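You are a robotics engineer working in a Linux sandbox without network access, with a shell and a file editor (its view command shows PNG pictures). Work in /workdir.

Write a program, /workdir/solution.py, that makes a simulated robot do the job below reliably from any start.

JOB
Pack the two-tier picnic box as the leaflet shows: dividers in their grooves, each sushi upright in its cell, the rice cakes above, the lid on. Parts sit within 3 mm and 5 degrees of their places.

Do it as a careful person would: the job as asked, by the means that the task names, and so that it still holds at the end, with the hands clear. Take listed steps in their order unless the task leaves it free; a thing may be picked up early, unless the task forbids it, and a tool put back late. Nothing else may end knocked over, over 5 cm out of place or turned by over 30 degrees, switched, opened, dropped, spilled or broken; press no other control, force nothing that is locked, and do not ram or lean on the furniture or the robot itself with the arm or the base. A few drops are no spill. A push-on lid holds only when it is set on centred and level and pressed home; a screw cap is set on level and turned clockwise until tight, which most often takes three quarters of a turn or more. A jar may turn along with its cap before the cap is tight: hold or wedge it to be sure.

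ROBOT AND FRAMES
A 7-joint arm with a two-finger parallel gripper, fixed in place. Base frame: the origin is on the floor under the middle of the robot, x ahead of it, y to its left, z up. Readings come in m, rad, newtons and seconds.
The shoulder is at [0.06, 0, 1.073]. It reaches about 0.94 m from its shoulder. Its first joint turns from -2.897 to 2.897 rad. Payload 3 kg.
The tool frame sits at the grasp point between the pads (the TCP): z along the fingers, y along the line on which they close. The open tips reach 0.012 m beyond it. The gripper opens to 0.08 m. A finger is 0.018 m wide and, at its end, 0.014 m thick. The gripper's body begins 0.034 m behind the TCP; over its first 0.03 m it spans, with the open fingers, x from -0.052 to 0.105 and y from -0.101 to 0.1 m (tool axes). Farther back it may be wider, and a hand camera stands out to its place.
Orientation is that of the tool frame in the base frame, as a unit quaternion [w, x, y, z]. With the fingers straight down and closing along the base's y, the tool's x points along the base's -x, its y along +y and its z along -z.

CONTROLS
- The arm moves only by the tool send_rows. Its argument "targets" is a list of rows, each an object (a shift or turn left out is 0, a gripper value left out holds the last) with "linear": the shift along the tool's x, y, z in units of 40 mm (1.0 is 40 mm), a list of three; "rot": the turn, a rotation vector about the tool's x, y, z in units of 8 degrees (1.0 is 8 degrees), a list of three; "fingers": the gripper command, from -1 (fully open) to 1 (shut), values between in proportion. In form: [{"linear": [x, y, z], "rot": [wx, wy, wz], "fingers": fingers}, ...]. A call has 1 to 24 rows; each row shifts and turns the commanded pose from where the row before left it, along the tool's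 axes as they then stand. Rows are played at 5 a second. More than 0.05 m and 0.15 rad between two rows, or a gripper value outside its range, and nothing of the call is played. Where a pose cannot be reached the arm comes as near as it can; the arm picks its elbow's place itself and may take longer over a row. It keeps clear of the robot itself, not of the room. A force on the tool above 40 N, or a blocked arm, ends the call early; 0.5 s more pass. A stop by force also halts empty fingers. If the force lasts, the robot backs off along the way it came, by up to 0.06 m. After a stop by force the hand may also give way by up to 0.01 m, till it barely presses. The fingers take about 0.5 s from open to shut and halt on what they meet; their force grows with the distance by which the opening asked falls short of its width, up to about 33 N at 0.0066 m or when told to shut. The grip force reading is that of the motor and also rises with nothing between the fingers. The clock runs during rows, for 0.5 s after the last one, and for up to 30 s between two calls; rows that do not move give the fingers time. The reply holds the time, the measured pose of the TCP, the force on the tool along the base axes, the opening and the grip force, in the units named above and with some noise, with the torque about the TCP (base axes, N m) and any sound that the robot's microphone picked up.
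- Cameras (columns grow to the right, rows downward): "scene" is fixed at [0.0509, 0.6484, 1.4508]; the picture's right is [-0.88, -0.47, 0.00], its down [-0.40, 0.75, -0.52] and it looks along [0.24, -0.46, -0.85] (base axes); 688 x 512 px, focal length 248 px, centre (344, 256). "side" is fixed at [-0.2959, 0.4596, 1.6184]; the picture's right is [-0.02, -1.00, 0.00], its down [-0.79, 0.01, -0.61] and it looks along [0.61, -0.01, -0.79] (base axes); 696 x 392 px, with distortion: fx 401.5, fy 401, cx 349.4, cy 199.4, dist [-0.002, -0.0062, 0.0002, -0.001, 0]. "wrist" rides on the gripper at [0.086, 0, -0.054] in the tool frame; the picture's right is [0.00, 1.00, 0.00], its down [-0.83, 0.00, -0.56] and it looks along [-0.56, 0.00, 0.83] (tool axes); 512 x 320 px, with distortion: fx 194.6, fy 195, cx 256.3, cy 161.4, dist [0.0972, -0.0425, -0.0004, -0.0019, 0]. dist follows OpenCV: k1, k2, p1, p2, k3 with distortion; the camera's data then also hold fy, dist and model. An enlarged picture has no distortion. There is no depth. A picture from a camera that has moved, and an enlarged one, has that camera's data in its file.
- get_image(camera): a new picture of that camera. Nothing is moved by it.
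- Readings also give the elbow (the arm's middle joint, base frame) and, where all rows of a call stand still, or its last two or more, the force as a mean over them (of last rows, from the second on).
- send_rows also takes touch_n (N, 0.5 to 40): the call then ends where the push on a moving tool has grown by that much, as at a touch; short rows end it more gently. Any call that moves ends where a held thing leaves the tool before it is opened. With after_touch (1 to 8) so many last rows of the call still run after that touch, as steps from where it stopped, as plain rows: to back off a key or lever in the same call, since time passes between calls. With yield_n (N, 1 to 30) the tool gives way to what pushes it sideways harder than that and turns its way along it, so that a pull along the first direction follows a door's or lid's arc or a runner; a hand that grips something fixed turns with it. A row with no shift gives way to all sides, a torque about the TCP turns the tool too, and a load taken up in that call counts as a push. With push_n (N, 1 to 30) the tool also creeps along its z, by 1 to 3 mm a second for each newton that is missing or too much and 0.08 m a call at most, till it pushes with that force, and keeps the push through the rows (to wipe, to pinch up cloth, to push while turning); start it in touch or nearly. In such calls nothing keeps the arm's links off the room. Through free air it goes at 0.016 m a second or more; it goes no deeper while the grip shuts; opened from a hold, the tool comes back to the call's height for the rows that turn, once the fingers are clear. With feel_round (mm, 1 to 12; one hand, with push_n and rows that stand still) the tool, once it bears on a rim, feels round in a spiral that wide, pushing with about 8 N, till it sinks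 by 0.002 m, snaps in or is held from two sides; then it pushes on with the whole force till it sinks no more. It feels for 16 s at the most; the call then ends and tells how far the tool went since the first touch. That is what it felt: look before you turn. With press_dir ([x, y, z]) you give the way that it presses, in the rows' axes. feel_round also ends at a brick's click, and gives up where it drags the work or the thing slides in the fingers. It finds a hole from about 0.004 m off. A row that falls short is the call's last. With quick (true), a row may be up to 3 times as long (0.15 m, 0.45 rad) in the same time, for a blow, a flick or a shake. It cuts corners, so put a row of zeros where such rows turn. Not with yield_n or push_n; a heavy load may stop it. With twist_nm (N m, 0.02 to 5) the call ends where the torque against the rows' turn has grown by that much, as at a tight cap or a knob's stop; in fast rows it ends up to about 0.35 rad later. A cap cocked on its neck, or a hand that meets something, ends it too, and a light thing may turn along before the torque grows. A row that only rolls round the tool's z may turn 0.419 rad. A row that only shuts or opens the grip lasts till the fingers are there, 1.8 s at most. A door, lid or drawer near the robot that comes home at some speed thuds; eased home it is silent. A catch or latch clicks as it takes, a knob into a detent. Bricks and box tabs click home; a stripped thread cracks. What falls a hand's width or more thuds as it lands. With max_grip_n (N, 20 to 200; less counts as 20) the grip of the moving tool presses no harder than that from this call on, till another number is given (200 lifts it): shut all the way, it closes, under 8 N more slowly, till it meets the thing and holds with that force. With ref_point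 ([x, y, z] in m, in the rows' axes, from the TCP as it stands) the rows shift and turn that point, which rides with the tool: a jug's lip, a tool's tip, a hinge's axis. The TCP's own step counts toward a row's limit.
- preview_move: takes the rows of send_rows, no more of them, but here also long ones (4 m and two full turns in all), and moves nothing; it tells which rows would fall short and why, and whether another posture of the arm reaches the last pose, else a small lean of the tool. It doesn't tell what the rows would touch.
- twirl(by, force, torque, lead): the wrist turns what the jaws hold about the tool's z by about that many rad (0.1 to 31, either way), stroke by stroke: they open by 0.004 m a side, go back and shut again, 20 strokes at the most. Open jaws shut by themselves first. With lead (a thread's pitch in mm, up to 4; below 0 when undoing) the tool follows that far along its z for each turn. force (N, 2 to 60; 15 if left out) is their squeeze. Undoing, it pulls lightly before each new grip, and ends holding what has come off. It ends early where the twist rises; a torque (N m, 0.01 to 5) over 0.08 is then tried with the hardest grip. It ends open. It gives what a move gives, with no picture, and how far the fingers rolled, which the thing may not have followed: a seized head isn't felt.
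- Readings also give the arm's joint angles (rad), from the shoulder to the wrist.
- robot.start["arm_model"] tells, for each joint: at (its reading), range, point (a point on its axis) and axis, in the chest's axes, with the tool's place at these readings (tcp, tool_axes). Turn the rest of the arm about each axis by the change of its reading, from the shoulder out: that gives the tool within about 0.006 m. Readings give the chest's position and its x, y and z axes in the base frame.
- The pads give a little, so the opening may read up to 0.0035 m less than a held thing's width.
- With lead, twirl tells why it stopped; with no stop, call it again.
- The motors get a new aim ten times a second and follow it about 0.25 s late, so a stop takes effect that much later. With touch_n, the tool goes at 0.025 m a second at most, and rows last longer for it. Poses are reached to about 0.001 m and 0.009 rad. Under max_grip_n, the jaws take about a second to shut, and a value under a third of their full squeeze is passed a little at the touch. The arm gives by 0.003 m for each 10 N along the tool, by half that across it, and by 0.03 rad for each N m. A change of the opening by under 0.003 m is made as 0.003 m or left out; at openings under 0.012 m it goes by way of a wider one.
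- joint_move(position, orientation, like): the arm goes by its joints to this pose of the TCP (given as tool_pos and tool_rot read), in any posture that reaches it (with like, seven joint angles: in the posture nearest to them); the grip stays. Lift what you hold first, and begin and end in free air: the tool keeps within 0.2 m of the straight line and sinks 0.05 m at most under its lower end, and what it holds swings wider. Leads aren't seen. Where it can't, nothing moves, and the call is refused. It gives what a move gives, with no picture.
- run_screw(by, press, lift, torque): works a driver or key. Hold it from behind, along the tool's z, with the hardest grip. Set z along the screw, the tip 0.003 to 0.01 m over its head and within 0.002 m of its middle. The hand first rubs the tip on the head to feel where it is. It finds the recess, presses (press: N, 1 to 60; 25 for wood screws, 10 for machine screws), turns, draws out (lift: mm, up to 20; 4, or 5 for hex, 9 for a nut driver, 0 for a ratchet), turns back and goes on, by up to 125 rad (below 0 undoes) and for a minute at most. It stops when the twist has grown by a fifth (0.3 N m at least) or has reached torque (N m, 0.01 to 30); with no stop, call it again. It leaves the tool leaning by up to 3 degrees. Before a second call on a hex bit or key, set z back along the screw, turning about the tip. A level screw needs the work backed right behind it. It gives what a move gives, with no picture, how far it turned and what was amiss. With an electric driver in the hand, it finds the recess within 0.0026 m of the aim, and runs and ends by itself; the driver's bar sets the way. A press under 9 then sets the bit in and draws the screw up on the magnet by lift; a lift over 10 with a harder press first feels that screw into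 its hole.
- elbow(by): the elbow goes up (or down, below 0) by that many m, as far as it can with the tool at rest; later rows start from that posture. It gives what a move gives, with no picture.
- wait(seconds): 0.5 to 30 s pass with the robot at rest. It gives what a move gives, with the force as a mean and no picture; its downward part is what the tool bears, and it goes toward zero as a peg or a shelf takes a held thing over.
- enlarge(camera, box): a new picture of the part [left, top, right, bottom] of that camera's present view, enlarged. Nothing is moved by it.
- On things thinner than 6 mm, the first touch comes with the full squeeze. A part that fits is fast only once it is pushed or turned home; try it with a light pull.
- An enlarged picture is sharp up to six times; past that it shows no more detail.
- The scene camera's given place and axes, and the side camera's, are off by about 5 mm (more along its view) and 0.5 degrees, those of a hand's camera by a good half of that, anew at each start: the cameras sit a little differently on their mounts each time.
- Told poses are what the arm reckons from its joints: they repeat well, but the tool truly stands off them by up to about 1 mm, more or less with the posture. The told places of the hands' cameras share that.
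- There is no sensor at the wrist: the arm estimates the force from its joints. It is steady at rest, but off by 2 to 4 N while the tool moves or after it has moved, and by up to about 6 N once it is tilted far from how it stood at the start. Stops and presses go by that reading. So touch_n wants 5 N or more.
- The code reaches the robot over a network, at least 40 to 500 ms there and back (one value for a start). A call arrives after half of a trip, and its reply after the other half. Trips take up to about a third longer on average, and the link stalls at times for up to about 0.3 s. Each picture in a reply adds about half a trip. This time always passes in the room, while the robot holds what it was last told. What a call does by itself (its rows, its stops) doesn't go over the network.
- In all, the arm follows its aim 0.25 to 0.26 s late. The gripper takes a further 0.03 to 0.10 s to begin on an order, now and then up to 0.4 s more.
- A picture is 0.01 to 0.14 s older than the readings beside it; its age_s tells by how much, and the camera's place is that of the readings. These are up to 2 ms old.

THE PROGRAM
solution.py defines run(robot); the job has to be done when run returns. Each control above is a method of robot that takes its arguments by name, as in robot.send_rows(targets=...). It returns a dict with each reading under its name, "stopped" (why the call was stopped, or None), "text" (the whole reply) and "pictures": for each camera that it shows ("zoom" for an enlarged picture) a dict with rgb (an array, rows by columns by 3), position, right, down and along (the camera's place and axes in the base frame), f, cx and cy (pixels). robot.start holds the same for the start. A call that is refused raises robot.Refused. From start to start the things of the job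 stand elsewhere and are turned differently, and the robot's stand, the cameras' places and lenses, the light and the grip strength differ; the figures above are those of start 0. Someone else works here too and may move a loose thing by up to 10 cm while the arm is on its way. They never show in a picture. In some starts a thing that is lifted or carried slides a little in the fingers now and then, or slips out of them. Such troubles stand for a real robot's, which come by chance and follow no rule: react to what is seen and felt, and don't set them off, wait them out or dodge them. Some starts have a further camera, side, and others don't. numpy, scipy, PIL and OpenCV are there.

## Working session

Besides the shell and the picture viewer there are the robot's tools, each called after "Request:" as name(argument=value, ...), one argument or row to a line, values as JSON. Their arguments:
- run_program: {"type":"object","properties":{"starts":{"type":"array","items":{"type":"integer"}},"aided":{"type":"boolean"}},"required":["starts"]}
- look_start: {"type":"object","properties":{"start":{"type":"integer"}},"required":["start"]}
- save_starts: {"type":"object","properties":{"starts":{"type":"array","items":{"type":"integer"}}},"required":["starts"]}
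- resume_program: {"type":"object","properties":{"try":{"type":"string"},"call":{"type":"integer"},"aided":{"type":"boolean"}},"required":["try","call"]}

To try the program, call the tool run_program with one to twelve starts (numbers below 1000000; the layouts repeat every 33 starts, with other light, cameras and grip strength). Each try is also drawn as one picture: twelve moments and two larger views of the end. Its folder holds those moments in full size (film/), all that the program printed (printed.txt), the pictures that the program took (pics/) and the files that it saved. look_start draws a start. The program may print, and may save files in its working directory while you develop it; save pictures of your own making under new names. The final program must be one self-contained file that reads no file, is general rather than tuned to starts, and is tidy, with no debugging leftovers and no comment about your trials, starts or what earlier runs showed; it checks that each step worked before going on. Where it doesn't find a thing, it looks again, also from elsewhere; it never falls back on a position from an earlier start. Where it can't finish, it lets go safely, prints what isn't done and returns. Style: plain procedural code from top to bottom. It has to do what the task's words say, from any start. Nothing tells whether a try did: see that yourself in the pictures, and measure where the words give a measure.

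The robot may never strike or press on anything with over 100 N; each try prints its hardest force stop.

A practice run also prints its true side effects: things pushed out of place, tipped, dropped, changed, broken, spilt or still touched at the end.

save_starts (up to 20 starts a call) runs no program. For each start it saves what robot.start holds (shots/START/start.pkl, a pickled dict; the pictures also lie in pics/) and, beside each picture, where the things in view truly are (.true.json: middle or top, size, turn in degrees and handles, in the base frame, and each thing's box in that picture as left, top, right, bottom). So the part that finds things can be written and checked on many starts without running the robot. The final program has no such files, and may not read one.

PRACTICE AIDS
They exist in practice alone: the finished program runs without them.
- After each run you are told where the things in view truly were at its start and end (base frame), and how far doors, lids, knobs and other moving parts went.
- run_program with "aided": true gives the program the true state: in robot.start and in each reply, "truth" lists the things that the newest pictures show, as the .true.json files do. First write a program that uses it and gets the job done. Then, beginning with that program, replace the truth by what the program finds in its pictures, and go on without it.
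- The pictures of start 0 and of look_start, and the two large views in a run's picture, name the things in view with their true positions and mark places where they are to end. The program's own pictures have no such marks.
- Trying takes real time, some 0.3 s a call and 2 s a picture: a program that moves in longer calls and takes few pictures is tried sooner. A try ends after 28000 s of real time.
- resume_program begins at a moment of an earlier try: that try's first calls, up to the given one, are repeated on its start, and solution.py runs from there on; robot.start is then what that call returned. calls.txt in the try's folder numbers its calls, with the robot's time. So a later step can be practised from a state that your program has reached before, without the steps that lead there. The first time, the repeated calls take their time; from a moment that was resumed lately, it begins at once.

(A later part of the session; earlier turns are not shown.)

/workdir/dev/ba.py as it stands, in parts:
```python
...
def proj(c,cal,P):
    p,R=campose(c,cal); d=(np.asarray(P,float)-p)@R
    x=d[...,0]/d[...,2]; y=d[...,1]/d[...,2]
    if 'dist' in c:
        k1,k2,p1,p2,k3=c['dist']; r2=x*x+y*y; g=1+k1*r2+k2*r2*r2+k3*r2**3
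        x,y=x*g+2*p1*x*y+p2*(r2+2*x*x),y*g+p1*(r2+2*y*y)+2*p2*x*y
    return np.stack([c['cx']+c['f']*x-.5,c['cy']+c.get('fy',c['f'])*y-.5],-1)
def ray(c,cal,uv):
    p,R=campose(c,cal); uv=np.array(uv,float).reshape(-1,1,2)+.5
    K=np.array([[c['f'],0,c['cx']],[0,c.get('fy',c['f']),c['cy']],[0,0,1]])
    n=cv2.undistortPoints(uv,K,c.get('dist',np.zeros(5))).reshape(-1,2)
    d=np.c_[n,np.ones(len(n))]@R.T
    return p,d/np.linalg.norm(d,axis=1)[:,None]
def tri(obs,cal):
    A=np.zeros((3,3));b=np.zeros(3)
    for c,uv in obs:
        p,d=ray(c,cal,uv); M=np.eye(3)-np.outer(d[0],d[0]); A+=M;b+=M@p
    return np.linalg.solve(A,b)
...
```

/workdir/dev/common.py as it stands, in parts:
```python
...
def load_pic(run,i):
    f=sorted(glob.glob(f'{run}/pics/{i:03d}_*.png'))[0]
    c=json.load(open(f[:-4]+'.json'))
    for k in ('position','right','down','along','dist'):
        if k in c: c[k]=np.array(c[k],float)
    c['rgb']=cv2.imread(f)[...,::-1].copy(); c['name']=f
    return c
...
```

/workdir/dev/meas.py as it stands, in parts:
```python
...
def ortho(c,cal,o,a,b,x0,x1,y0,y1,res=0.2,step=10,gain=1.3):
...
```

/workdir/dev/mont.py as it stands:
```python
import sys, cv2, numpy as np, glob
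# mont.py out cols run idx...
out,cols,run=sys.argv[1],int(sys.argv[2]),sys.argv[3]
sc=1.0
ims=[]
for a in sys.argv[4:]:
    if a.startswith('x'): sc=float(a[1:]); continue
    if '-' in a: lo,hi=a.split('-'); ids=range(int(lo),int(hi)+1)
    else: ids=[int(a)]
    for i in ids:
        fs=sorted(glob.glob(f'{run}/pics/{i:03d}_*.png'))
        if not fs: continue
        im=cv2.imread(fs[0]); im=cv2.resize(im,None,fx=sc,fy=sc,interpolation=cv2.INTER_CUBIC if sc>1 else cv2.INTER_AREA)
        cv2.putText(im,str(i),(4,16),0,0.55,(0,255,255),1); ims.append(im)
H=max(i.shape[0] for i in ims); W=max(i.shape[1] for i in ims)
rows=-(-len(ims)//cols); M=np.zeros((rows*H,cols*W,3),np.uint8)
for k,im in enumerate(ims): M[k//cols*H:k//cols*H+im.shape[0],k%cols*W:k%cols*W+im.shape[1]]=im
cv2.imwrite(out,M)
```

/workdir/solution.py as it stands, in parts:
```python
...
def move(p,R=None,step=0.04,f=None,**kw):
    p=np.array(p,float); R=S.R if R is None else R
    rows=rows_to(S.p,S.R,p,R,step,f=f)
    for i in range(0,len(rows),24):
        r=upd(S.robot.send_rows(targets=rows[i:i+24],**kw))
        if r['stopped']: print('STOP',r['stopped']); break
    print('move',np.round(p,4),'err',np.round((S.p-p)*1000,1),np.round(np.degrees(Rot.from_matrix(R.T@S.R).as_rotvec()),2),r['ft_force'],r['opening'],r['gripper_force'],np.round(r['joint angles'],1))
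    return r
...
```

View /workdir/tmp/a.png

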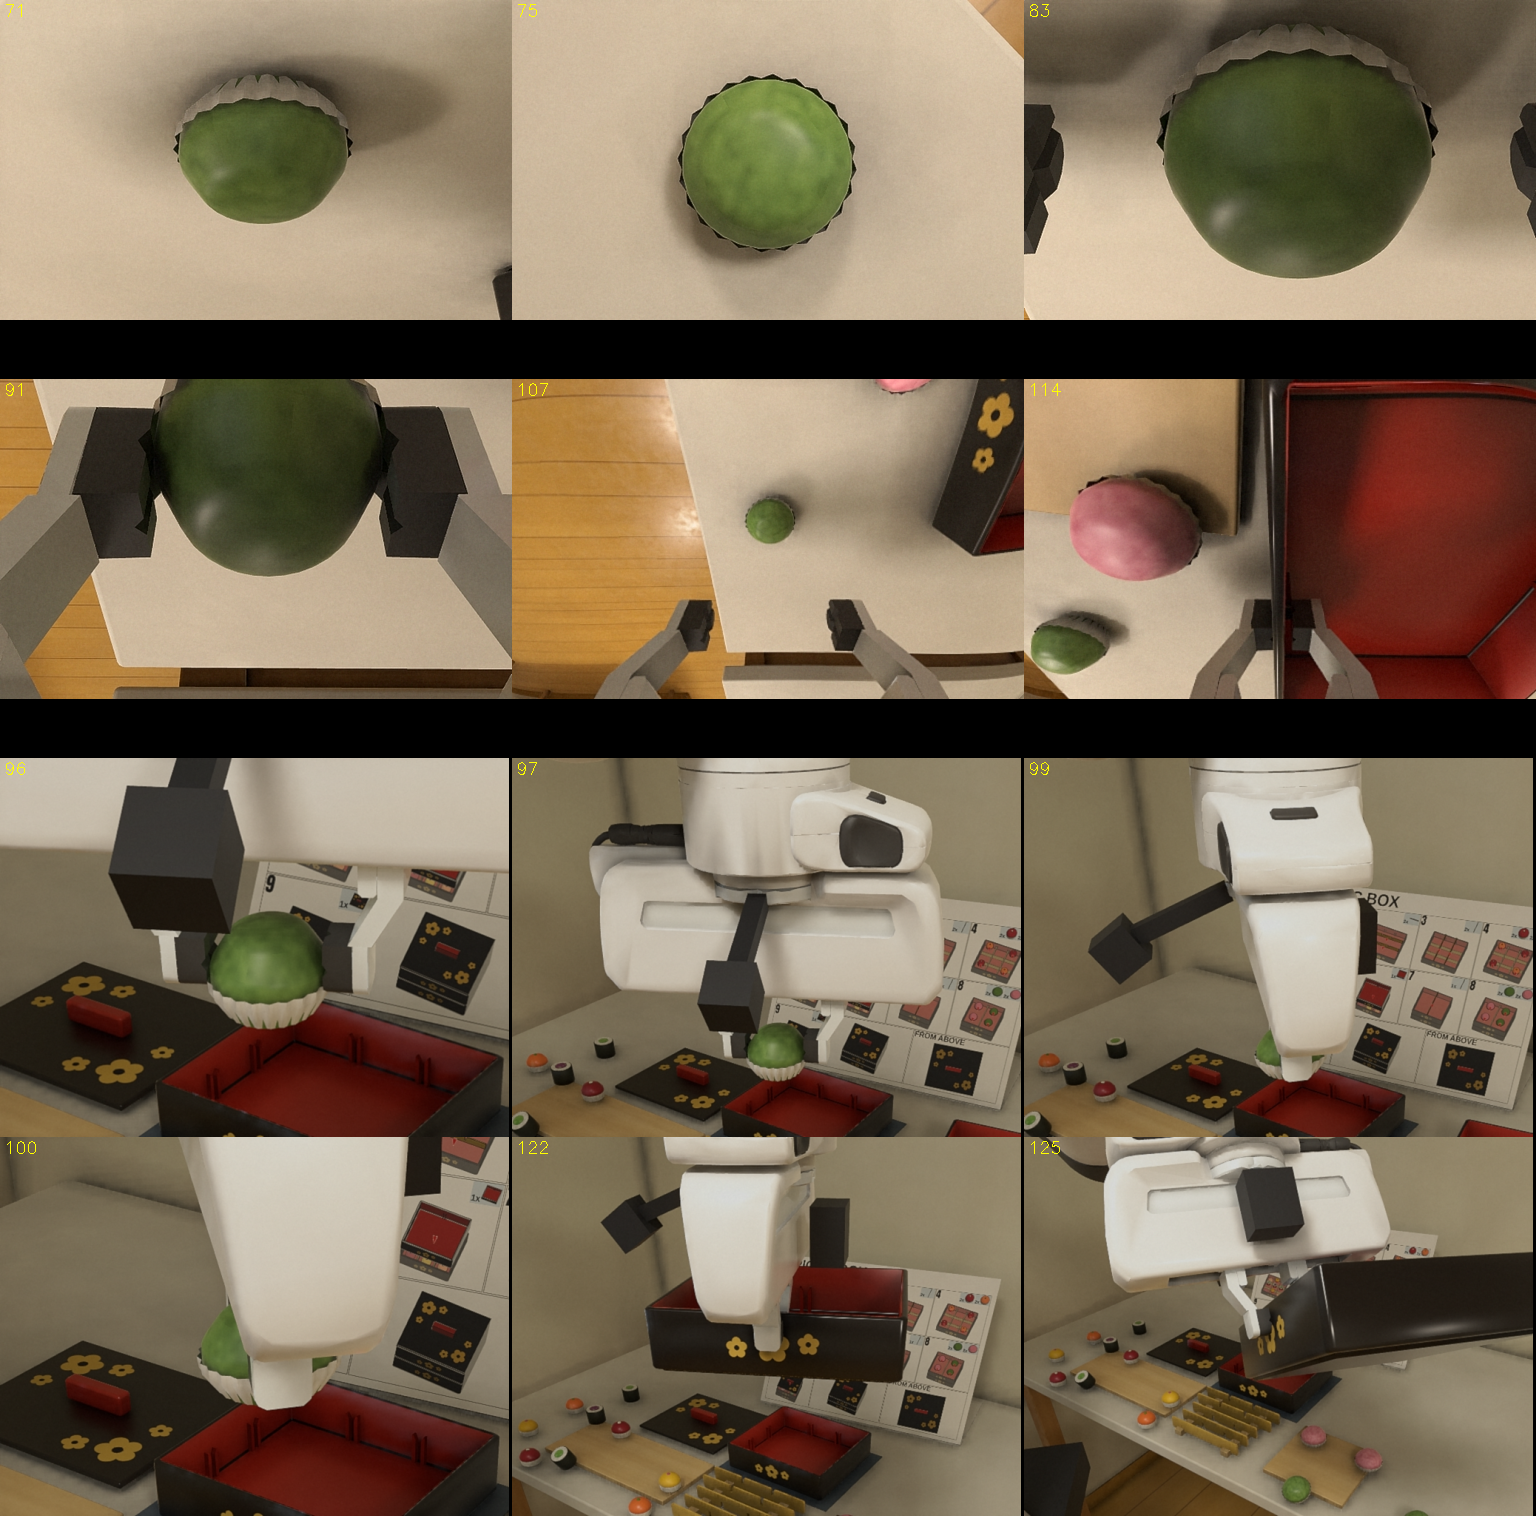

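View /workdir/tmp/b.png

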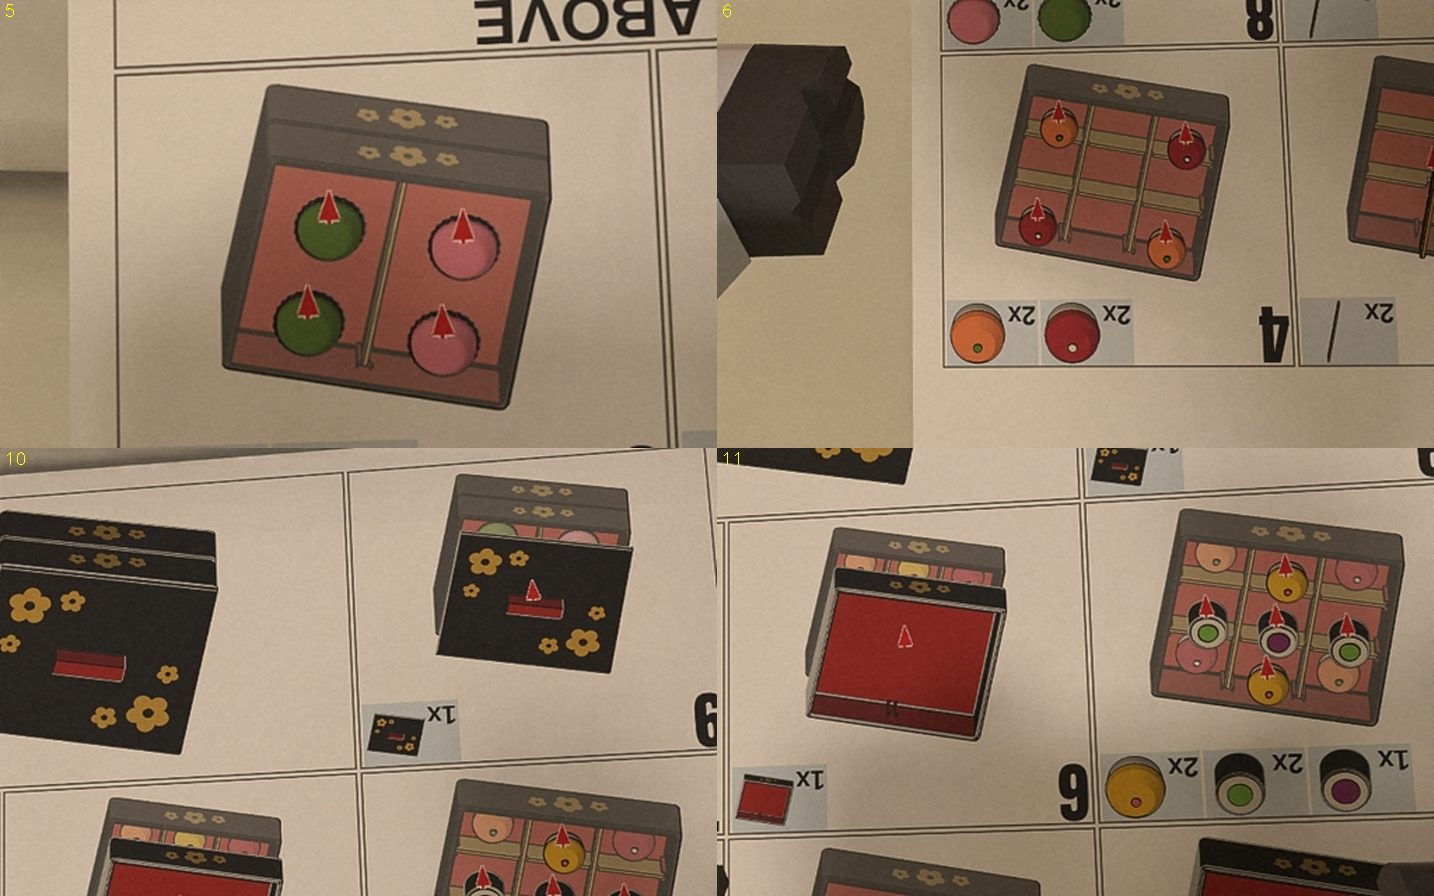

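```bash
cd /workdir; cat > tmp/m4.py <<'E'
import sys; sys.path.insert(0,'dev')
from meas import *
x=np.load('tmp/cal004.npy'); cal=x[:6]
A=[load_pic('runs/006_start1',i) for i in (4,6,10,11)]; B=[load_pic('runs/004_start1',i) for i in range(3,12)]
sift=cv2.SIFT_create(); F=lambda c:sift.detectAndCompute(cv2.cvtColor(c['rgb'],cv2.COLOR_RGB2GRAY),None)
FA=[F(c) for c in A]; FB=[F(c) for c in B]; P=[]
for a,(ka,da) in zip(A,FA):
    for b,(kb,db) in zip(B,FB):
        for m,n in cv2.BFMatcher().knnMatch(da,db,k=2):
            if m.distance<.65*n.distance:
                o=[(a,ka[m.queryIdx].pt),(b,kb[m.trainIdx].pt)]; p=tri(o,cal)
                if max(np.linalg.norm(proj(c,cal,p)-uv) for c,uv in o)<1.5 and .74<p[2]<1.05: P.append(p)
P=np.array(P); keep=np.ones(len(P),bool)
for t in (.03,.01,.004,.002,.002):
    m=P[keep].mean(0); n=np.linalg.svd(P[keep]-m)[2][2]; keep=abs((P-m)@n)<t
n*=np.sign(n[2]); print(len(P),keep.sum(),m,n,np.degrees(np.arccos(n[2])))
a=np.cross([0,0,1],n); a/=np.linalg.norm(a); b=np.cross(n,a); o=m+b*(0.74-m[2])/b[2]; print(o,a,b)
np.save('tmp/leaf.npy',np.array([o,a,b]))
c=load_pic('runs/004_start1',2)
cv2.imwrite('tmp/a.png',ortho(c,cal,o,a,b,-260,260,-10,330,1,50))
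for i in (5,6,11):
    c=load_pic('runs/006_start1',i); p,d=ray(c,cal,[256,160]); q=p+d[0]*((o-p)@n)/(d[0]@n)-o; print(i,q@a,q@b)
E
python3 tmp/m4.py
```

```text
894 743 [0.71222879 0.48848497 0.83377307] [-0.51841753 -0.69125883  0.50339298] 59.775267402707655
[0.679451   0.44477901 0.74      ] [ 0.80001477 -0.59998031  0.        ] [0.30202587 0.40272182 0.86405759]
5 0.1481104804533871 0.1309437379671399
6 0.15499640408401663 0.23759147801922156
11 -0.10463327387053464 0.14928671634638838
```

View /workdir/tmp/a.png

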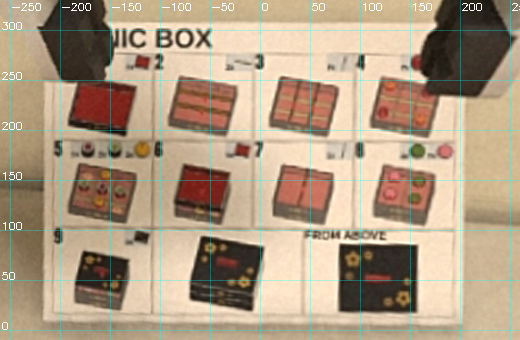

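```bash
cd /workdir; cat > tmp/m5.py <<'E'
import sys; sys.path.insert(0,'dev')
from meas import *
x=np.load('tmp/cal004.npy'); cal=x[:6]; o,a,b=np.load('tmp/leaf.npy')
L=lambda i:load_pic('runs/006_start1',i)
i8=ortho(L(5),cal,o,a,b,105,185,100,180,.1,1000,gain=1.5)
i5=ortho(L(11),cal,o,a,b,-197,-117,100,180,.1,1000,gain=1.5)
cv2.imwrite('tmp/i8.png',i8); cv2.imwrite('tmp/i5.png',i5)
cv2.imwrite('tmp/a.png',np.hstack([i8,i5]))
E
python3 tmp/m5.py
```

```text
(no output)
```

View /workdir/tmp/a.png

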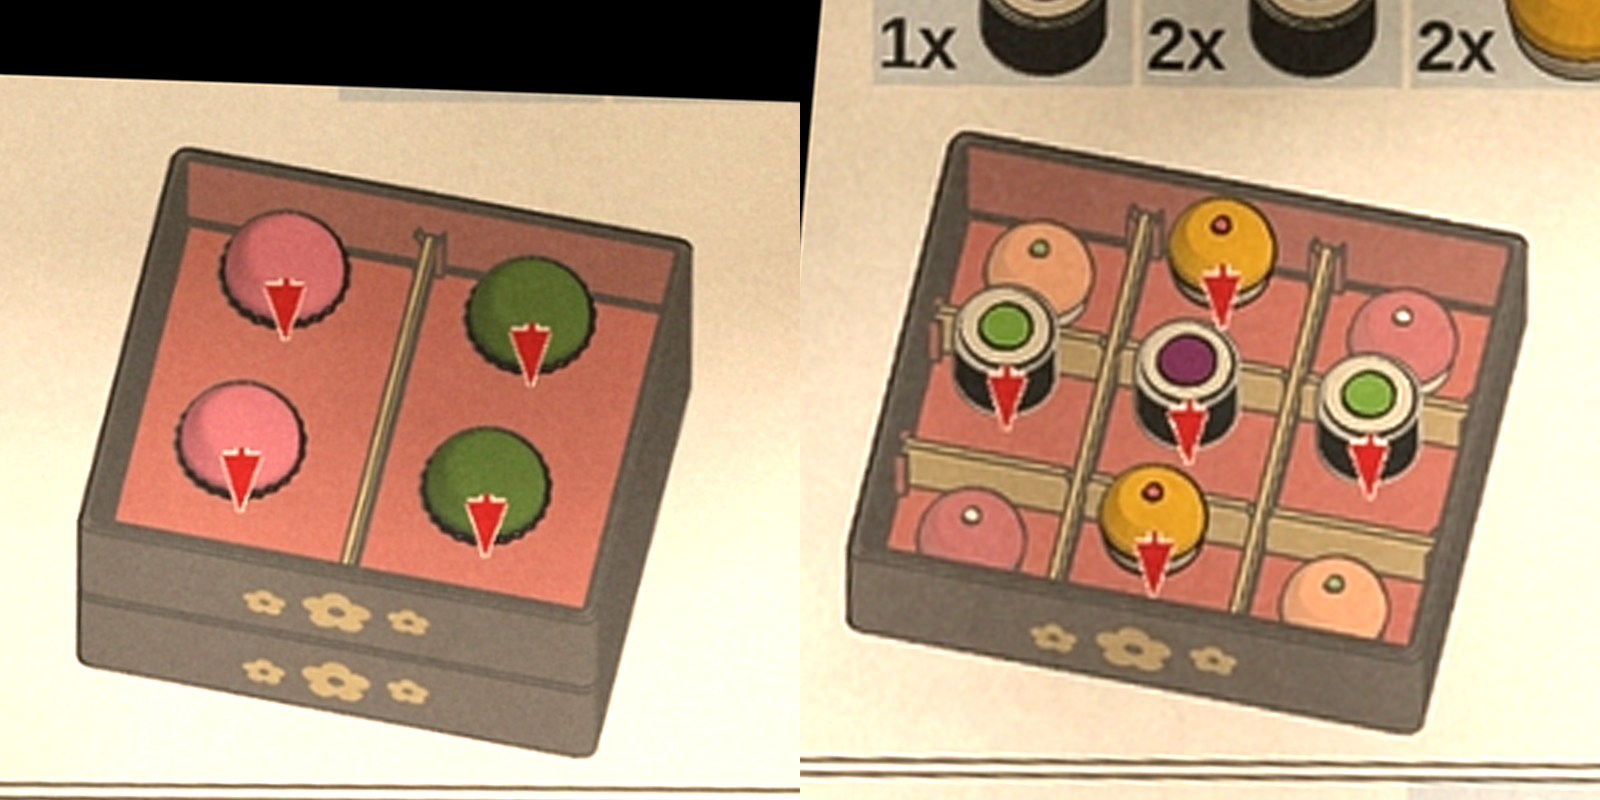

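```bash
cd /workdir
cat > dev/p1.py <<'E'
"""Packs the two-tier picnic box in the order of its leaflet, guided by the wrist camera."""
from types import SimpleNamespace

import cv2
import numpy as np
from scipy.ndimage import gaussian_filter1d, map_coordinates
from scipy.optimize import least_squares
from scipy.spatial.transform import Rotation

MM = 0.001
DEG = np.pi / 180
UP = np.array([0.0, 0.0, 1.0])

# The arm and the hand.
DOWN = np.diag([-1.0, 1.0, -1.0])
WRIST_BACK, WRIST_ASIDE = 0.207, 0.088
WRIST_NEAR, WRIST_FAR = 0.225, 0.711
TWIST_MIN, TWIST_MAX = -102 * DEG, 192 * DEG
FULL_OPENING = 0.08

# What is known of the robot and the table at present.
now = SimpleNamespace()


class Trouble(Exception):
    """A step has not worked."""


# ---------------------------------------------------------------- geometry

def turn(vector):
    return Rotation.from_rotvec(vector).as_matrix()


def turn_vector(matrix):
    return Rotation.from_matrix(matrix).as_rotvec()


def spin(angle):
    c, s = np.cos(angle), np.sin(angle)
    return np.array([[c, -s, 0.0], [s, c, 0.0], [0.0, 0.0, 1.0]])


def unit(vector):
    return vector / np.maximum(np.linalg.norm(vector, axis=-1, keepdims=True), 1e-12)


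def length(vector):
    return float(np.linalg.norm(vector))


def bearing(vector):
    return float(np.arctan2(vector[1], vector[0]))


def wrap(angle, period=2 * np.pi):
    return (angle + period / 2) % period - period / 2


def angle_between(a, b):
    return float(np.arctan2(length(np.cross(a, b)), np.dot(a, b)))


def shortest_turn(a, b):
    """The turn vector that takes the direction a to the direction b."""
    return unit(np.cross(a, b) + [1e-12, 0, 0]) * angle_between(a, b)


def pose(position, rotation):
    matrix = np.eye(4)
    matrix[:3, :3], matrix[:3, 3] = rotation, position
    return matrix


def apply(matrix, points):
    return np.asarray(points, float) @ matrix[:3, :3].T + matrix[:3, 3]


def inverse(matrix):
    return pose(-matrix[:3, :3].T @ matrix[:3, 3], matrix[:3, :3].T)


def raised(matrix, height):
    return pose(matrix[:3, 3] + height * UP, matrix[:3, :3])


def nudged(matrix, change):
    """A pose shifted and turned along its own axes by six numbers."""
    return matrix @ pose(change[:3], turn(change[3:6]))


def hand(heading, lean=0.0):
    """Fingers down, the camera looking toward heading; a lean points the fingers that way too."""
    return spin(heading) @ DOWN @ turn([0.0, -lean, 0.0])


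# ---------------------------------------------------------------- moving the arm

def keep(reply):
    """Note the readings of a reply and return why its call was stopped, if it was."""
    w, x, y, z = reply['tool_rot']
    now.tool = pose(reply['tool_pos'], Rotation.from_quat([x, y, z, w]).as_matrix())
    now.opening, now.squeeze = reply['opening'], reply['gripper_force']
    now.force, now.joints = np.array(reply['ft_force']), np.array(reply['joint angles'])
    return reply['stopped']


def wrist_state(tools):
    """For tool poses: the wrist's distance from the shoulder, and the hand's twist."""
    x, z = tools[..., :3, 0], tools[..., :3, 2]
    out = tools[..., :3, 3] - WRIST_BACK * z - now.shoulder
    aside = unit(out - z * np.sum(out * z, -1, keepdims=True))
    twist = np.arctan2(np.sum(np.cross(aside, x) * z, -1), -np.sum(aside * x, -1))
    middle = (TWIST_MIN + TWIST_MAX) / 2
    return np.linalg.norm(out - WRIST_ASIDE * aside, axis=-1), middle + wrap(twist - middle)


def reachable(tools, spare=0.0):
    distance, twist = wrist_state(tools)
    return ((distance > WRIST_NEAR) & (distance < WRIST_FAR - spare)
            & (twist > TWIST_MIN) & (twist < TWIST_MAX))


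def within_reach(tool):
    """The pose, moved toward or away from the robot as far as the arm needs."""
    tool = tool.copy()
    for _ in range(4):
        distance = wrist_state(tool)[0]
        excess = distance - np.clip(distance, WRIST_NEAR, WRIST_FAR)
        tool[:2, 3] -= 1.05 * excess * unit((tool[:3, 3] - now.shoulder)[:2])
    return tool


def line(start, end, step=0.045):
    """Poses from start to end, a row apart; the hand turns the way that its last joint allows."""
    tilts, headings = [], []
    for tool in (start, end):
        tilts.append(shortest_turn(-UP, tool[:3, 2]))
        heading = bearing(-turn(-tilts[-1]) @ tool[:3, 0])
        nearly = bearing(tool[:3, 3] - now.shoulder) + wrist_state(tool)[1]
        headings.append(nearly + wrap(heading - nearly))
    swing = abs(headings[1] - headings[0]) + length(tilts[1] - tilts[0])
    count = max(1, int(np.ceil(max(length(end[:3, 3] - start[:3, 3]) / step, swing / 0.14))))
    shares = np.arange(1, count + 1) / count
    if count > 2:
        shares = np.r_[0.4 / count, 0.4 / count + shares * (1 - 0.8 / count), 1.0]
    return [pose(start[:3, 3] + s * (end[:3, 3] - start[:3, 3]),
                 turn(tilts[0] + s * (tilts[1] - tilts[0]))
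                 @ hand(headings[0] + s * (headings[1] - headings[0]))) for s in shares]


def finger_command(opening):
    return float(np.clip(1 - 2 * opening / FULL_OPENING, -1, 1))


def follow(tools, opening=None, **options):
    """Send the tool through these poses. Returns why it stopped early, or None."""
    rows, last = [], now.tool
    for tool in tools:
        change = inverse(last) @ tool
        shift, swing = change[:3, 3], turn_vector(change[:3, :3])
        parts = max(1, int(np.ceil(max(length(shift) / 0.049, length(swing) / 0.148))))
        for part in range(parts):
            along = turn(-swing * part / parts) @ shift / parts
            rows.append({'linear': (along / 0.04).tolist(), 'rot': (swing / parts / (8 * DEG)).tolist()})
        last = tool
    if opening is not None:
        rows[0]['fingers'] = finger_command(opening)
    for first in range(0, len(rows), 24):
        stopped = keep(now.robot.send_rows(targets=rows[first:first + 24], **options))
        if stopped:
            return stopped
    return None


def miss(tool):
    """How far the tool is from a pose, in m and in rad."""
    change = inverse(now.tool) @ tool
    return length(change[:3, 3]), length(turn_vector(change[:3, :3]))


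def settle(tool, near=0.5 * MM, square=0.5 * DEG, tries=3):
    """Correct what the joints' friction leaves of a move."""
    for _ in range(tries):
        distance, angle = miss(tool)
        if distance < near and angle < square:
            break
        stopped = follow(line(now.tool, tool, 0.02))
        if stopped:
            return stopped
    return None


def set_opening(opening, rows=1):
    return keep(now.robot.send_rows(targets=[{'fingers': finger_command(opening)}] * rows))
E
cat > dev/cap.py <<'E'
import json
CAM=np.array([0.086,0,-0.054]); ALONG=np.array([-0.56,0,0.828])
def aim(pt,dist,heading,lean=0):
    R=hand(heading,lean); return within_reach(pose(np.array(pt)-R@ALONG*dist-R@CAM, R))
LOG=[]
def go(T,opening=None):
    s=follow([within_reach(t) for t in line(now.tool,T)],opening)
    print('go',s,np.round(miss(T),4),np.round(now.joints,2),np.round(wrist_state(T),3))
def shot(tag,pt=None,k=1):
    if pt is None: r=now.robot.get_image(camera='wrist'); pic=r['pictures']['wrist']
    else:
        d=apply(inverse(now.tool),pt)-CAM; z=d@ALONG; u=256+195*d[1]/z; v=160+195*(d@[-0.828,0,-0.56])/z
        bw,bh=256/k,160/k; u=np.clip(u,bw,512-bw); v=np.clip(v,bh,320-bh)
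        r=now.robot.enlarge(camera='wrist',box=[int(u-bw),int(v-bh),int(u+bw),int(v+bh)]); pic=r['pictures']['zoom']
    LOG.append(dict(tag=tag,pic=pic,tool=now.tool.copy(),opening=now.opening,truth=r.get('truth')))
def run(robot):
    import pickle
    now.robot=robot; keep(robot.start); now.shoulder=np.array(robot.start['chest position'])+robot.start['arm_model']['point'][0]
    T=robot.start['truth']; F=lambda n:[t for t in T if n in t['name']]
    lo=np.array(F('lower')[0]['centre']); up=np.array(F('upper')[0]['centre']); pl=F('plain')[0]; a=pl['yaw']*DEG
    u,v=spin(a).T[:2]; o=np.array(pl['centre'])+0.233*v; o[2]=0.74
    mid=(lo+up)/2; h=bearing(mid-now.shoulder); p=mid-0.17*spin(h)[:,0]; p[2]=1.04
    go(pose(p,hand(h)),0.08); shot('first')
    h=bearing(lo-now.shoulder)
    for dh,lean,dist in((-70,0,.25),(0,10,.22),(80,-10,.25),(165,-15,.25)):
        go(aim(lo+0.02*UP,dist,h+dh*DEG,lean*DEG)); shot('cal',lo+0.02*UP,1.7)
    shot('fing',apply(now.tool,[0,0,0]),2)
    for du in(0.25,-0.05,-0.35):
        go(within_reach(pose(o+du*u-0.21*v+0.30*UP,hand(a+90*DEG)))); shot('survey')
    fd=[t for t in T if 'sushi' in t['name'] or 'roll' in t['name']]; fd.sort(key=lambda t:(-t['tilt'],t['yaw']))
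    for t in fd[:3]:
        c=np.array(t['centre']); go(raised(now.tool,max(0,0.88-now.tool[2,3]))); go(within_reach(pose(c+0.085*UP,hand(bearing(c-now.shoulder)+t['yaw']*DEG/3))),0.05); shot('hover')
    go(raised(now.tool,0.05))
    li=np.array(F('lid')[0]['centre']); go(aim(li,0.25,bearing(li-now.shoulder)),0.0); shot('lid')
    shot('fing',apply(now.tool,[0,0,0]),4)
    rk=o-0.177*v+0.02*UP; go(aim(rk,0.22,a+90*DEG),0.08); shot('rack',rk,2.2)
    ck=o-0.15*v+0.27*u; go(aim(ck,0.2,a+70*DEG)); shot('cakes')
    pickle.dump(dict(log=LOG,start=robot.start),open('cap.pkl','wb'))
E
cat dev/p1.py dev/cap.py > solution.py
```

```text
(no output)
```

Request:
run_program(
  starts=[2,7,12],
  aided=true,
)

```text
start 2: the program ran to its end; ended at 46 s after 34 calls; force stops 0; side effects: none; picture: runs/007_start2/film.png
truly, at the start (base frame, m): lower tier middle [0.664, 0.496, 0.767], turned -46.0 degrees; upper tier middle [0.866, 0.295, 0.765], turned 41.0 degrees; picnic box lid middle [0.469, 0.657, 0.754], turned -33.0 degrees; long notched divider middle [0.569, 0.356, 0.756], turned -45.0 degrees; long notched divider middle [0.549, 0.337, 0.756], turned -45.0 degrees; short notched divider middle [0.529, 0.317, 0.756], turned -45.0 degrees; short notched divider middle [0.509, 0.297, 0.756], turned -45.0 degrees; plain divider middle [0.489, 0.277, 0.756], turned -45.0 degrees; salmon sushi middle [0.221, 0.541, 0.758], turned 75.0 degrees; salmon sushi middle [0.432, 0.474, 0.764], turned -161.0 degrees; tuna sushi middle [0.175, 0.617, 0.754], turned 145.0 degrees; tuna sushi middle [0.635, 0.351, 0.756], turned 79.0 degrees; egg sushi middle [0.321, 0.398, 0.754], turned -116.0 degrees; egg sushi middle [0.399, 0.413, 0.764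], turned 165.0 degrees; cucumber roll middle [0.234, 0.76, 0.753], turned -53.0 degrees; cucumber roll middle [0.345, 0.515, 0.763], turned -36.0 degrees
truly, at the end (base frame, m): lower tier middle [0.664, 0.496, 0.767], turned -46.0 degrees; upper tier middle [0.866, 0.295, 0.765], turned 41.0 degrees; picnic box lid middle [0.469, 0.657, 0.754], turned -33.0 degrees; long notched divider middle [0.569, 0.356, 0.756], turned -45.0 degrees; long notched divider middle [0.549, 0.337, 0.756], turned -45.0 degrees; short notched divider middle [0.529, 0.317, 0.756], turned -45.0 degrees; short notched divider middle [0.509, 0.297, 0.756], turned -45.0 degrees; plain divider middle [0.489, 0.277, 0.756], turned -45.0 degrees; salmon sushi middle [0.221, 0.541, 0.758], turned 75.0 degrees; salmon sushi middle [0.432, 0.474, 0.764], turned -161.0 degrees; tuna sushi middle [0.175, 0.617, 0.754], turned 145.0 degrees; tuna sushi middle [0.635, 0.351, 0.756], turned 79.0 degrees; egg sushi middle [0.321, 0.398, 0.754], turned -116.0 degrees; egg sushi middle [0.399, 0.413, 0.764], turned 165.0 degrees; cucumber roll middle [0.234, 0.76, 0.753], turned -53.0 degrees; cucumber roll middle [0.345, 0.515, 0.763], turned -36.0 degrees
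go None [0.0005 0.0037] [ 0.39  0.3   0.14  1.75 -0.05  1.1   0.03] [0.577 0.   ]
go None [0.0009 0.0089] [ 0.74  0.84  0.03  1.13 -0.03  1.16  1.31] [ 0.681 -1.288]
go None [0.0007 0.0098] [ 0.48  0.65  0.24  1.63 -0.2   0.71  0.11] [0.601 0.   ]
go None [0.0011 0.0058] [ 0.51  0.97  0.35  0.92 -0.47  1.34 -1.23] [0.7   1.404]
go None [0.0006 0.0073] [ 0.29  0.88  0.6   1.26 -0.66  0.93 -2.56] [0.659 2.864]
go None [0.0025 0.0065] [-0.03  0.29  0.24  1.78 -0.07  1.08 -0.56] [0.572 0.6  ]
go None [0.0016 0.0042] [ 0.21 -0.04  0.46  2.19  0.02  0.99 -0.13] [0.471 0.109]
go None [0.0005 0.0021] [ 0.52  0.15  0.73  2.01 -0.12  1.02  0.52] [ 0.518 -0.435]
go None [0.0005 0.0028] [ 0.52  0.15  0.73  2.01 -0.12  1.02  0.51] [ 0.518 -0.435]
go None [0.0006 0.0045] [ 0.58  0.54  0.7   2.14 -0.57  0.66 -0.05] [0.477 0.436]
go None [0.0011 0.0048] [ 0.52  0.45  0.76  2.15 -0.48  0.71 -0.1 ] [0.477 0.435]
go None [0.0012 0.0064] [ 0.59  0.51  0.32  2.01 -0.25  0.65  1.1 ] [ 0.515 -0.937]
go None [0.0019 0.0049] [ 0.57  0.44  0.34  2.02 -0.22  0.71  1.08] [ 0.515 -0.936]
go None [0.001  0.0063] [ 0.53  0.26  0.42  2.48 -0.26  0.44  0.86] [ 0.389 -0.675]
go None [0.0001 0.0028] [ 0.48  0.12  0.49  2.48 -0.11  0.56  0.75] [ 0.388 -0.675]
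go None [0.0015 0.0058] [ 0.63  0.78  0.51  1.44 -0.41  1.03  0.21] [0.633 0.   ]
go None [0.0006 0.0024] [ 0.1   0.26  0.47  2.3  -0.2   0.62 -0.06] [0.442 0.204]
go None [0.0019 0.0068] [-0.05  0.66  0.28  1.73 -0.24  0.79 -0.09] [0.581 0.235]

start 7: the program ran to its end; ended at 44 s after 34 calls; force stops 0; side effects: none; picture: runs/007_start7/film.png
truly, at the start (base frame, m): lower tier middle [0.654, 0.442, 0.767], turned -45.0 degrees; upper tier middle [0.82, 0.311, 0.765], turned -136.0 degrees; picnic box lid middle [0.484, 0.636, 0.754], turned -36.0 degrees; long notched divider middle [0.569, 0.356, 0.756], turned -45.0 degrees; long notched divider middle [0.549, 0.337, 0.756], turned -45.0 degrees; short notched divider middle [0.529, 0.317, 0.756], turned -45.0 degrees; short notched divider middle [0.509, 0.297, 0.756], turned -45.0 degrees; plain divider middle [0.489, 0.277, 0.756], turned -45.0 degrees; salmon sushi middle [0.385, 0.34, 0.754], turned 30.0 degrees; salmon sushi middle [0.45, 0.44, 0.764], turned 137.0 degrees; tuna sushi middle [0.334, 0.576, 0.764], turned -54.0 degrees; tuna sushi middle [0.26, 0.462, 0.754], turned -111.0 degrees; egg sushi middle [0.281, 0.624, 0.764], turned 103.0 degrees; egg sushi middle [0.225, 0.647, 0.754], turned -136.0 degrees; cucumber roll middle [0.377, 0.762, 0.753], turned -94.0 degrees; cucumber roll middle [0.304, 0.746, 0.753], turned 0.0 degrees
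truly, at the end (base frame, m): lower tier middle [0.654, 0.442, 0.767], turned -45.0 degrees; upper tier middle [0.82, 0.311, 0.765], turned -136.0 degrees; picnic box lid middle [0.484, 0.636, 0.754], turned -36.0 degrees; long notched divider middle [0.569, 0.356, 0.756], turned -45.0 degrees; long notched divider middle [0.549, 0.337, 0.756], turned -45.0 degrees; short notched divider middle [0.529, 0.317, 0.756], turned -45.0 degrees; short notched divider middle [0.509, 0.297, 0.756], turned -45.0 degrees; plain divider middle [0.489, 0.277, 0.756], turned -45.0 degrees; salmon sushi middle [0.385, 0.34, 0.754], turned 30.0 degrees; salmon sushi middle [0.45, 0.44, 0.764], turned 137.0 degrees; tuna sushi middle [0.334, 0.576, 0.764], turned -54.0 degrees; tuna sushi middle [0.26, 0.462, 0.754], turned -111.0 degrees; egg sushi middle [0.281, 0.624, 0.764], turned 103.0 degrees; egg sushi middle [0.225, 0.647, 0.754], turned -136.0 degrees; cucumber roll middle [0.377, 0.762, 0.753], turned -94.0 degrees; cucumber roll middle [0.304, 0.746, 0.753], turned 0.0 degrees
go None [0.0008 0.004 ] [ 0.49  0.2   0.02  1.9  -0.    1.05  0.  ] [0.545 0.   ]
go None [0.0003 0.0029] [ 0.75  0.68 -0.06  1.42  0.04  1.05  1.28] [ 0.64  -1.292]
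go None [0.0012 0.0038] [ 0.5   0.53  0.15  1.83 -0.12  0.63  0.08] [0.559 0.   ]
go None [0.0009 0.0046] [ 0.44  0.76  0.3   1.28 -0.41  1.19 -1.2 ] [0.659 1.405]
go None [0.0012 0.0068] [ 0.19  0.72  0.58  1.53 -0.61  0.8  -2.53] [0.618 2.863]
go None [0.0007 0.0099] [-0.    0.29  0.2   1.78 -0.06  1.09 -0.56] [0.572 0.6  ]
go None [0.0016 0.0037] [ 0.25 -0.04  0.43  2.2   0.02  0.98 -0.13] [0.471 0.109]
go None [0.0016 0.0042] [ 0.55  0.15  0.7   2.01 -0.11  1.02  0.52] [ 0.518 -0.435]
go None [0.0004 0.0048] [ 0.55  0.15  0.7   2.01 -0.11  1.02  0.51] [ 0.518 -0.437]
go None [0.001  0.0034] [ 0.9   0.73  0.48  1.72 -0.44  0.8   1.05] [ 0.58  -0.791]
go None [0.0018 0.0049] [ 0.88  0.65  0.51  1.73 -0.4   0.86  1.03] [ 0.58  -0.789]
go None [0.0009 0.0031] [ 0.61  0.34  0.51  2.38 -0.36  0.49  0.9 ] [ 0.416 -0.646]
go None [0.0003 0.0049] [ 0.56  0.23  0.58  2.38 -0.23  0.58  0.82] [ 0.415 -0.649]
go None [0.001 0.007] [ 0.99  1.22  0.42  0.77 -0.42  1.21  0.67] [ 0.71  -0.547]
go None [0.0003 0.0045] [ 0.99  1.15  0.43  0.78 -0.4   1.27  0.67] [ 0.71  -0.548]
go None [0.0008 0.0068] [ 0.56  0.76  0.55  1.49 -0.44  1.02  0.23] [0.624 0.   ]
go None [0.0011 0.0029] [ 0.04  0.26  0.53  2.3  -0.23  0.62 -0.04] [0.441 0.204]
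go None [0.0015 0.0021] [-0.09  0.67  0.32  1.73 -0.28  0.79 -0.07] [0.581 0.235]

start 12: the program ran to its end; ended at 53 s after 34 calls; force stops 0; side effects: none; picture: runs/007_start12/film.png
truly, at the start (base frame, m): lower tier middle [0.649, 0.415, 0.767], turned -128.0 degrees; upper tier middle [0.853, 0.231, 0.765], turned -25.0 degrees; picnic box lid middle [0.425, 0.629, 0.754], turned 40.0 degrees; long notched divider middle [0.533, 0.321, 0.756], turned -45.0 degrees; long notched divider middle [0.513, 0.301, 0.756], turned -45.0 degrees; short notched divider middle [0.494, 0.281, 0.756], turned -45.0 degrees; short notched divider middle [0.474, 0.262, 0.756], turned -45.0 degrees; plain divider middle [0.454, 0.242, 0.756], turned -45.0 degrees; salmon sushi middle [0.189, 0.579, 0.758], turned 43.0 degrees; salmon sushi middle [0.171, 0.484, 0.754], turned 117.0 degrees; tuna sushi middle [0.15, 0.616, 0.754], turned 165.0 degrees; tuna sushi middle [0.533, 0.519, 0.754], turned -54.0 degrees; egg sushi middle [0.349, 0.762, 0.754], turned -165.0 degrees; egg sushi middle [0.367, 0.346, 0.764], turned -170.0 degrees; cucumber roll middle [0.332, 0.416, 0.763], turned -101.0 degrees; cucumber roll middle [0.256, 0.46, 0.763], turned 84.0 degrees
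truly, at the end (base frame, m): lower tier middle [0.649, 0.415, 0.767], turned -128.0 degrees; upper tier middle [0.853, 0.231, 0.765], turned -25.0 degrees; picnic box lid middle [0.425, 0.629, 0.754], turned 40.0 degrees; long notched divider middle [0.533, 0.321, 0.756], turned -45.0 degrees; long notched divider middle [0.513, 0.301, 0.756], turned -45.0 degrees; short notched divider middle [0.494, 0.281, 0.756], turned -45.0 degrees; short notched divider middle [0.474, 0.262, 0.756], turned -45.0 degrees; plain divider middle [0.454, 0.242, 0.756], turned -45.0 degrees; salmon sushi middle [0.189, 0.579, 0.758], turned 43.0 degrees; salmon sushi middle [0.171, 0.484, 0.754], turned 117.0 degrees; tuna sushi middle [0.15, 0.616, 0.754], turned 165.0 degrees; tuna sushi middle [0.533, 0.519, 0.754], turned -54.0 degrees; egg sushi middle [0.349, 0.762, 0.754], turned -165.0 degrees; egg sushi middle [0.367, 0.346, 0.764], turned -170.0 degrees; cucumber roll middle [0.332, 0.416, 0.763], turned -101.0 degrees; cucumber roll middle [0.256, 0.46, 0.763], turned 84.0 degrees
go None [0.0007 0.0035] [ 1.02  0.19 -0.62  1.94  0.13  1.04 -0.09] [0.534 0.   ]
go None [0.0007 0.0088] [ 1.14  0.7  -0.59  1.51  0.42  1.06  1.07] [ 0.62  -1.294]
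go None [0.0009 0.0093] [ 0.96  0.5  -0.37  1.91  0.31  0.6  -0.21] [0.54 0.  ]
go None [0.0007 0.0047] [ 0.78  0.67 -0.21  1.42 -0.05  1.09 -1.38] [0.639 1.405]
go None [0.0007 0.0047] [ 0.54  0.57  0.1   1.65 -0.19  0.68 -2.75] [0.598 2.863]
go None [0.001 0.004] [ 0.46  0.17 -0.34  1.95  0.07  1.03 -0.69] [0.534 0.647]
go None [0.0012 0.0045] [ 0.79 -0.18 -0.13  2.36 -0.03  0.96 -0.1 ] [0.425 0.121]
go None [0.0019 0.0067] [ 1.02 -0.02  0.23  2.18  0.01  0.99  0.46] [ 0.476 -0.474]
go None [0.0004 0.002 ] [ 1.02 -0.02  0.23  2.18  0.01  0.98  0.46] [ 0.475 -0.47 ]
go None [0.0011 0.0028] [ 1.09  0.49  0.26  2.05 -0.21  0.63 -0.11] [0.506 0.25 ]
go None [0.0013 0.0035] [ 1.07  0.41  0.29  2.06 -0.18  0.7  -0.13] [0.507 0.252]
go None [0.0014 0.0067] [ 0.92  0.18 -0.07  2.52  0.03  0.43  0.96] [ 0.375 -0.989]
go None [0.0009 0.002 ] [ 0.92  0.1  -0.07  2.53  0.01  0.51  0.98] [ 0.375 -0.986]
go None [0.0022 0.0091] [ 1.18  1.2   0.06  0.75 -0.06  1.19  0.98] [ 0.71 -0.96]
go None [0.0018 0.0049] [ 1.18  1.1   0.06  0.8  -0.06  1.24  0.98] [ 0.712 -0.967]
go None [0.001  0.0079] [ 0.87  0.57  0.2   1.7  -0.14  0.89  0.08] [0.587 0.   ]
go None [0.0018 0.0031] [ 0.49  0.12  0.07  2.46 -0.02  0.56 -0.21] [0.393 0.225]
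go None [0.0007 0.0038] [ 0.28  0.54 -0.12  1.92  0.09  0.69 -0.34] [0.54  0.278]
```

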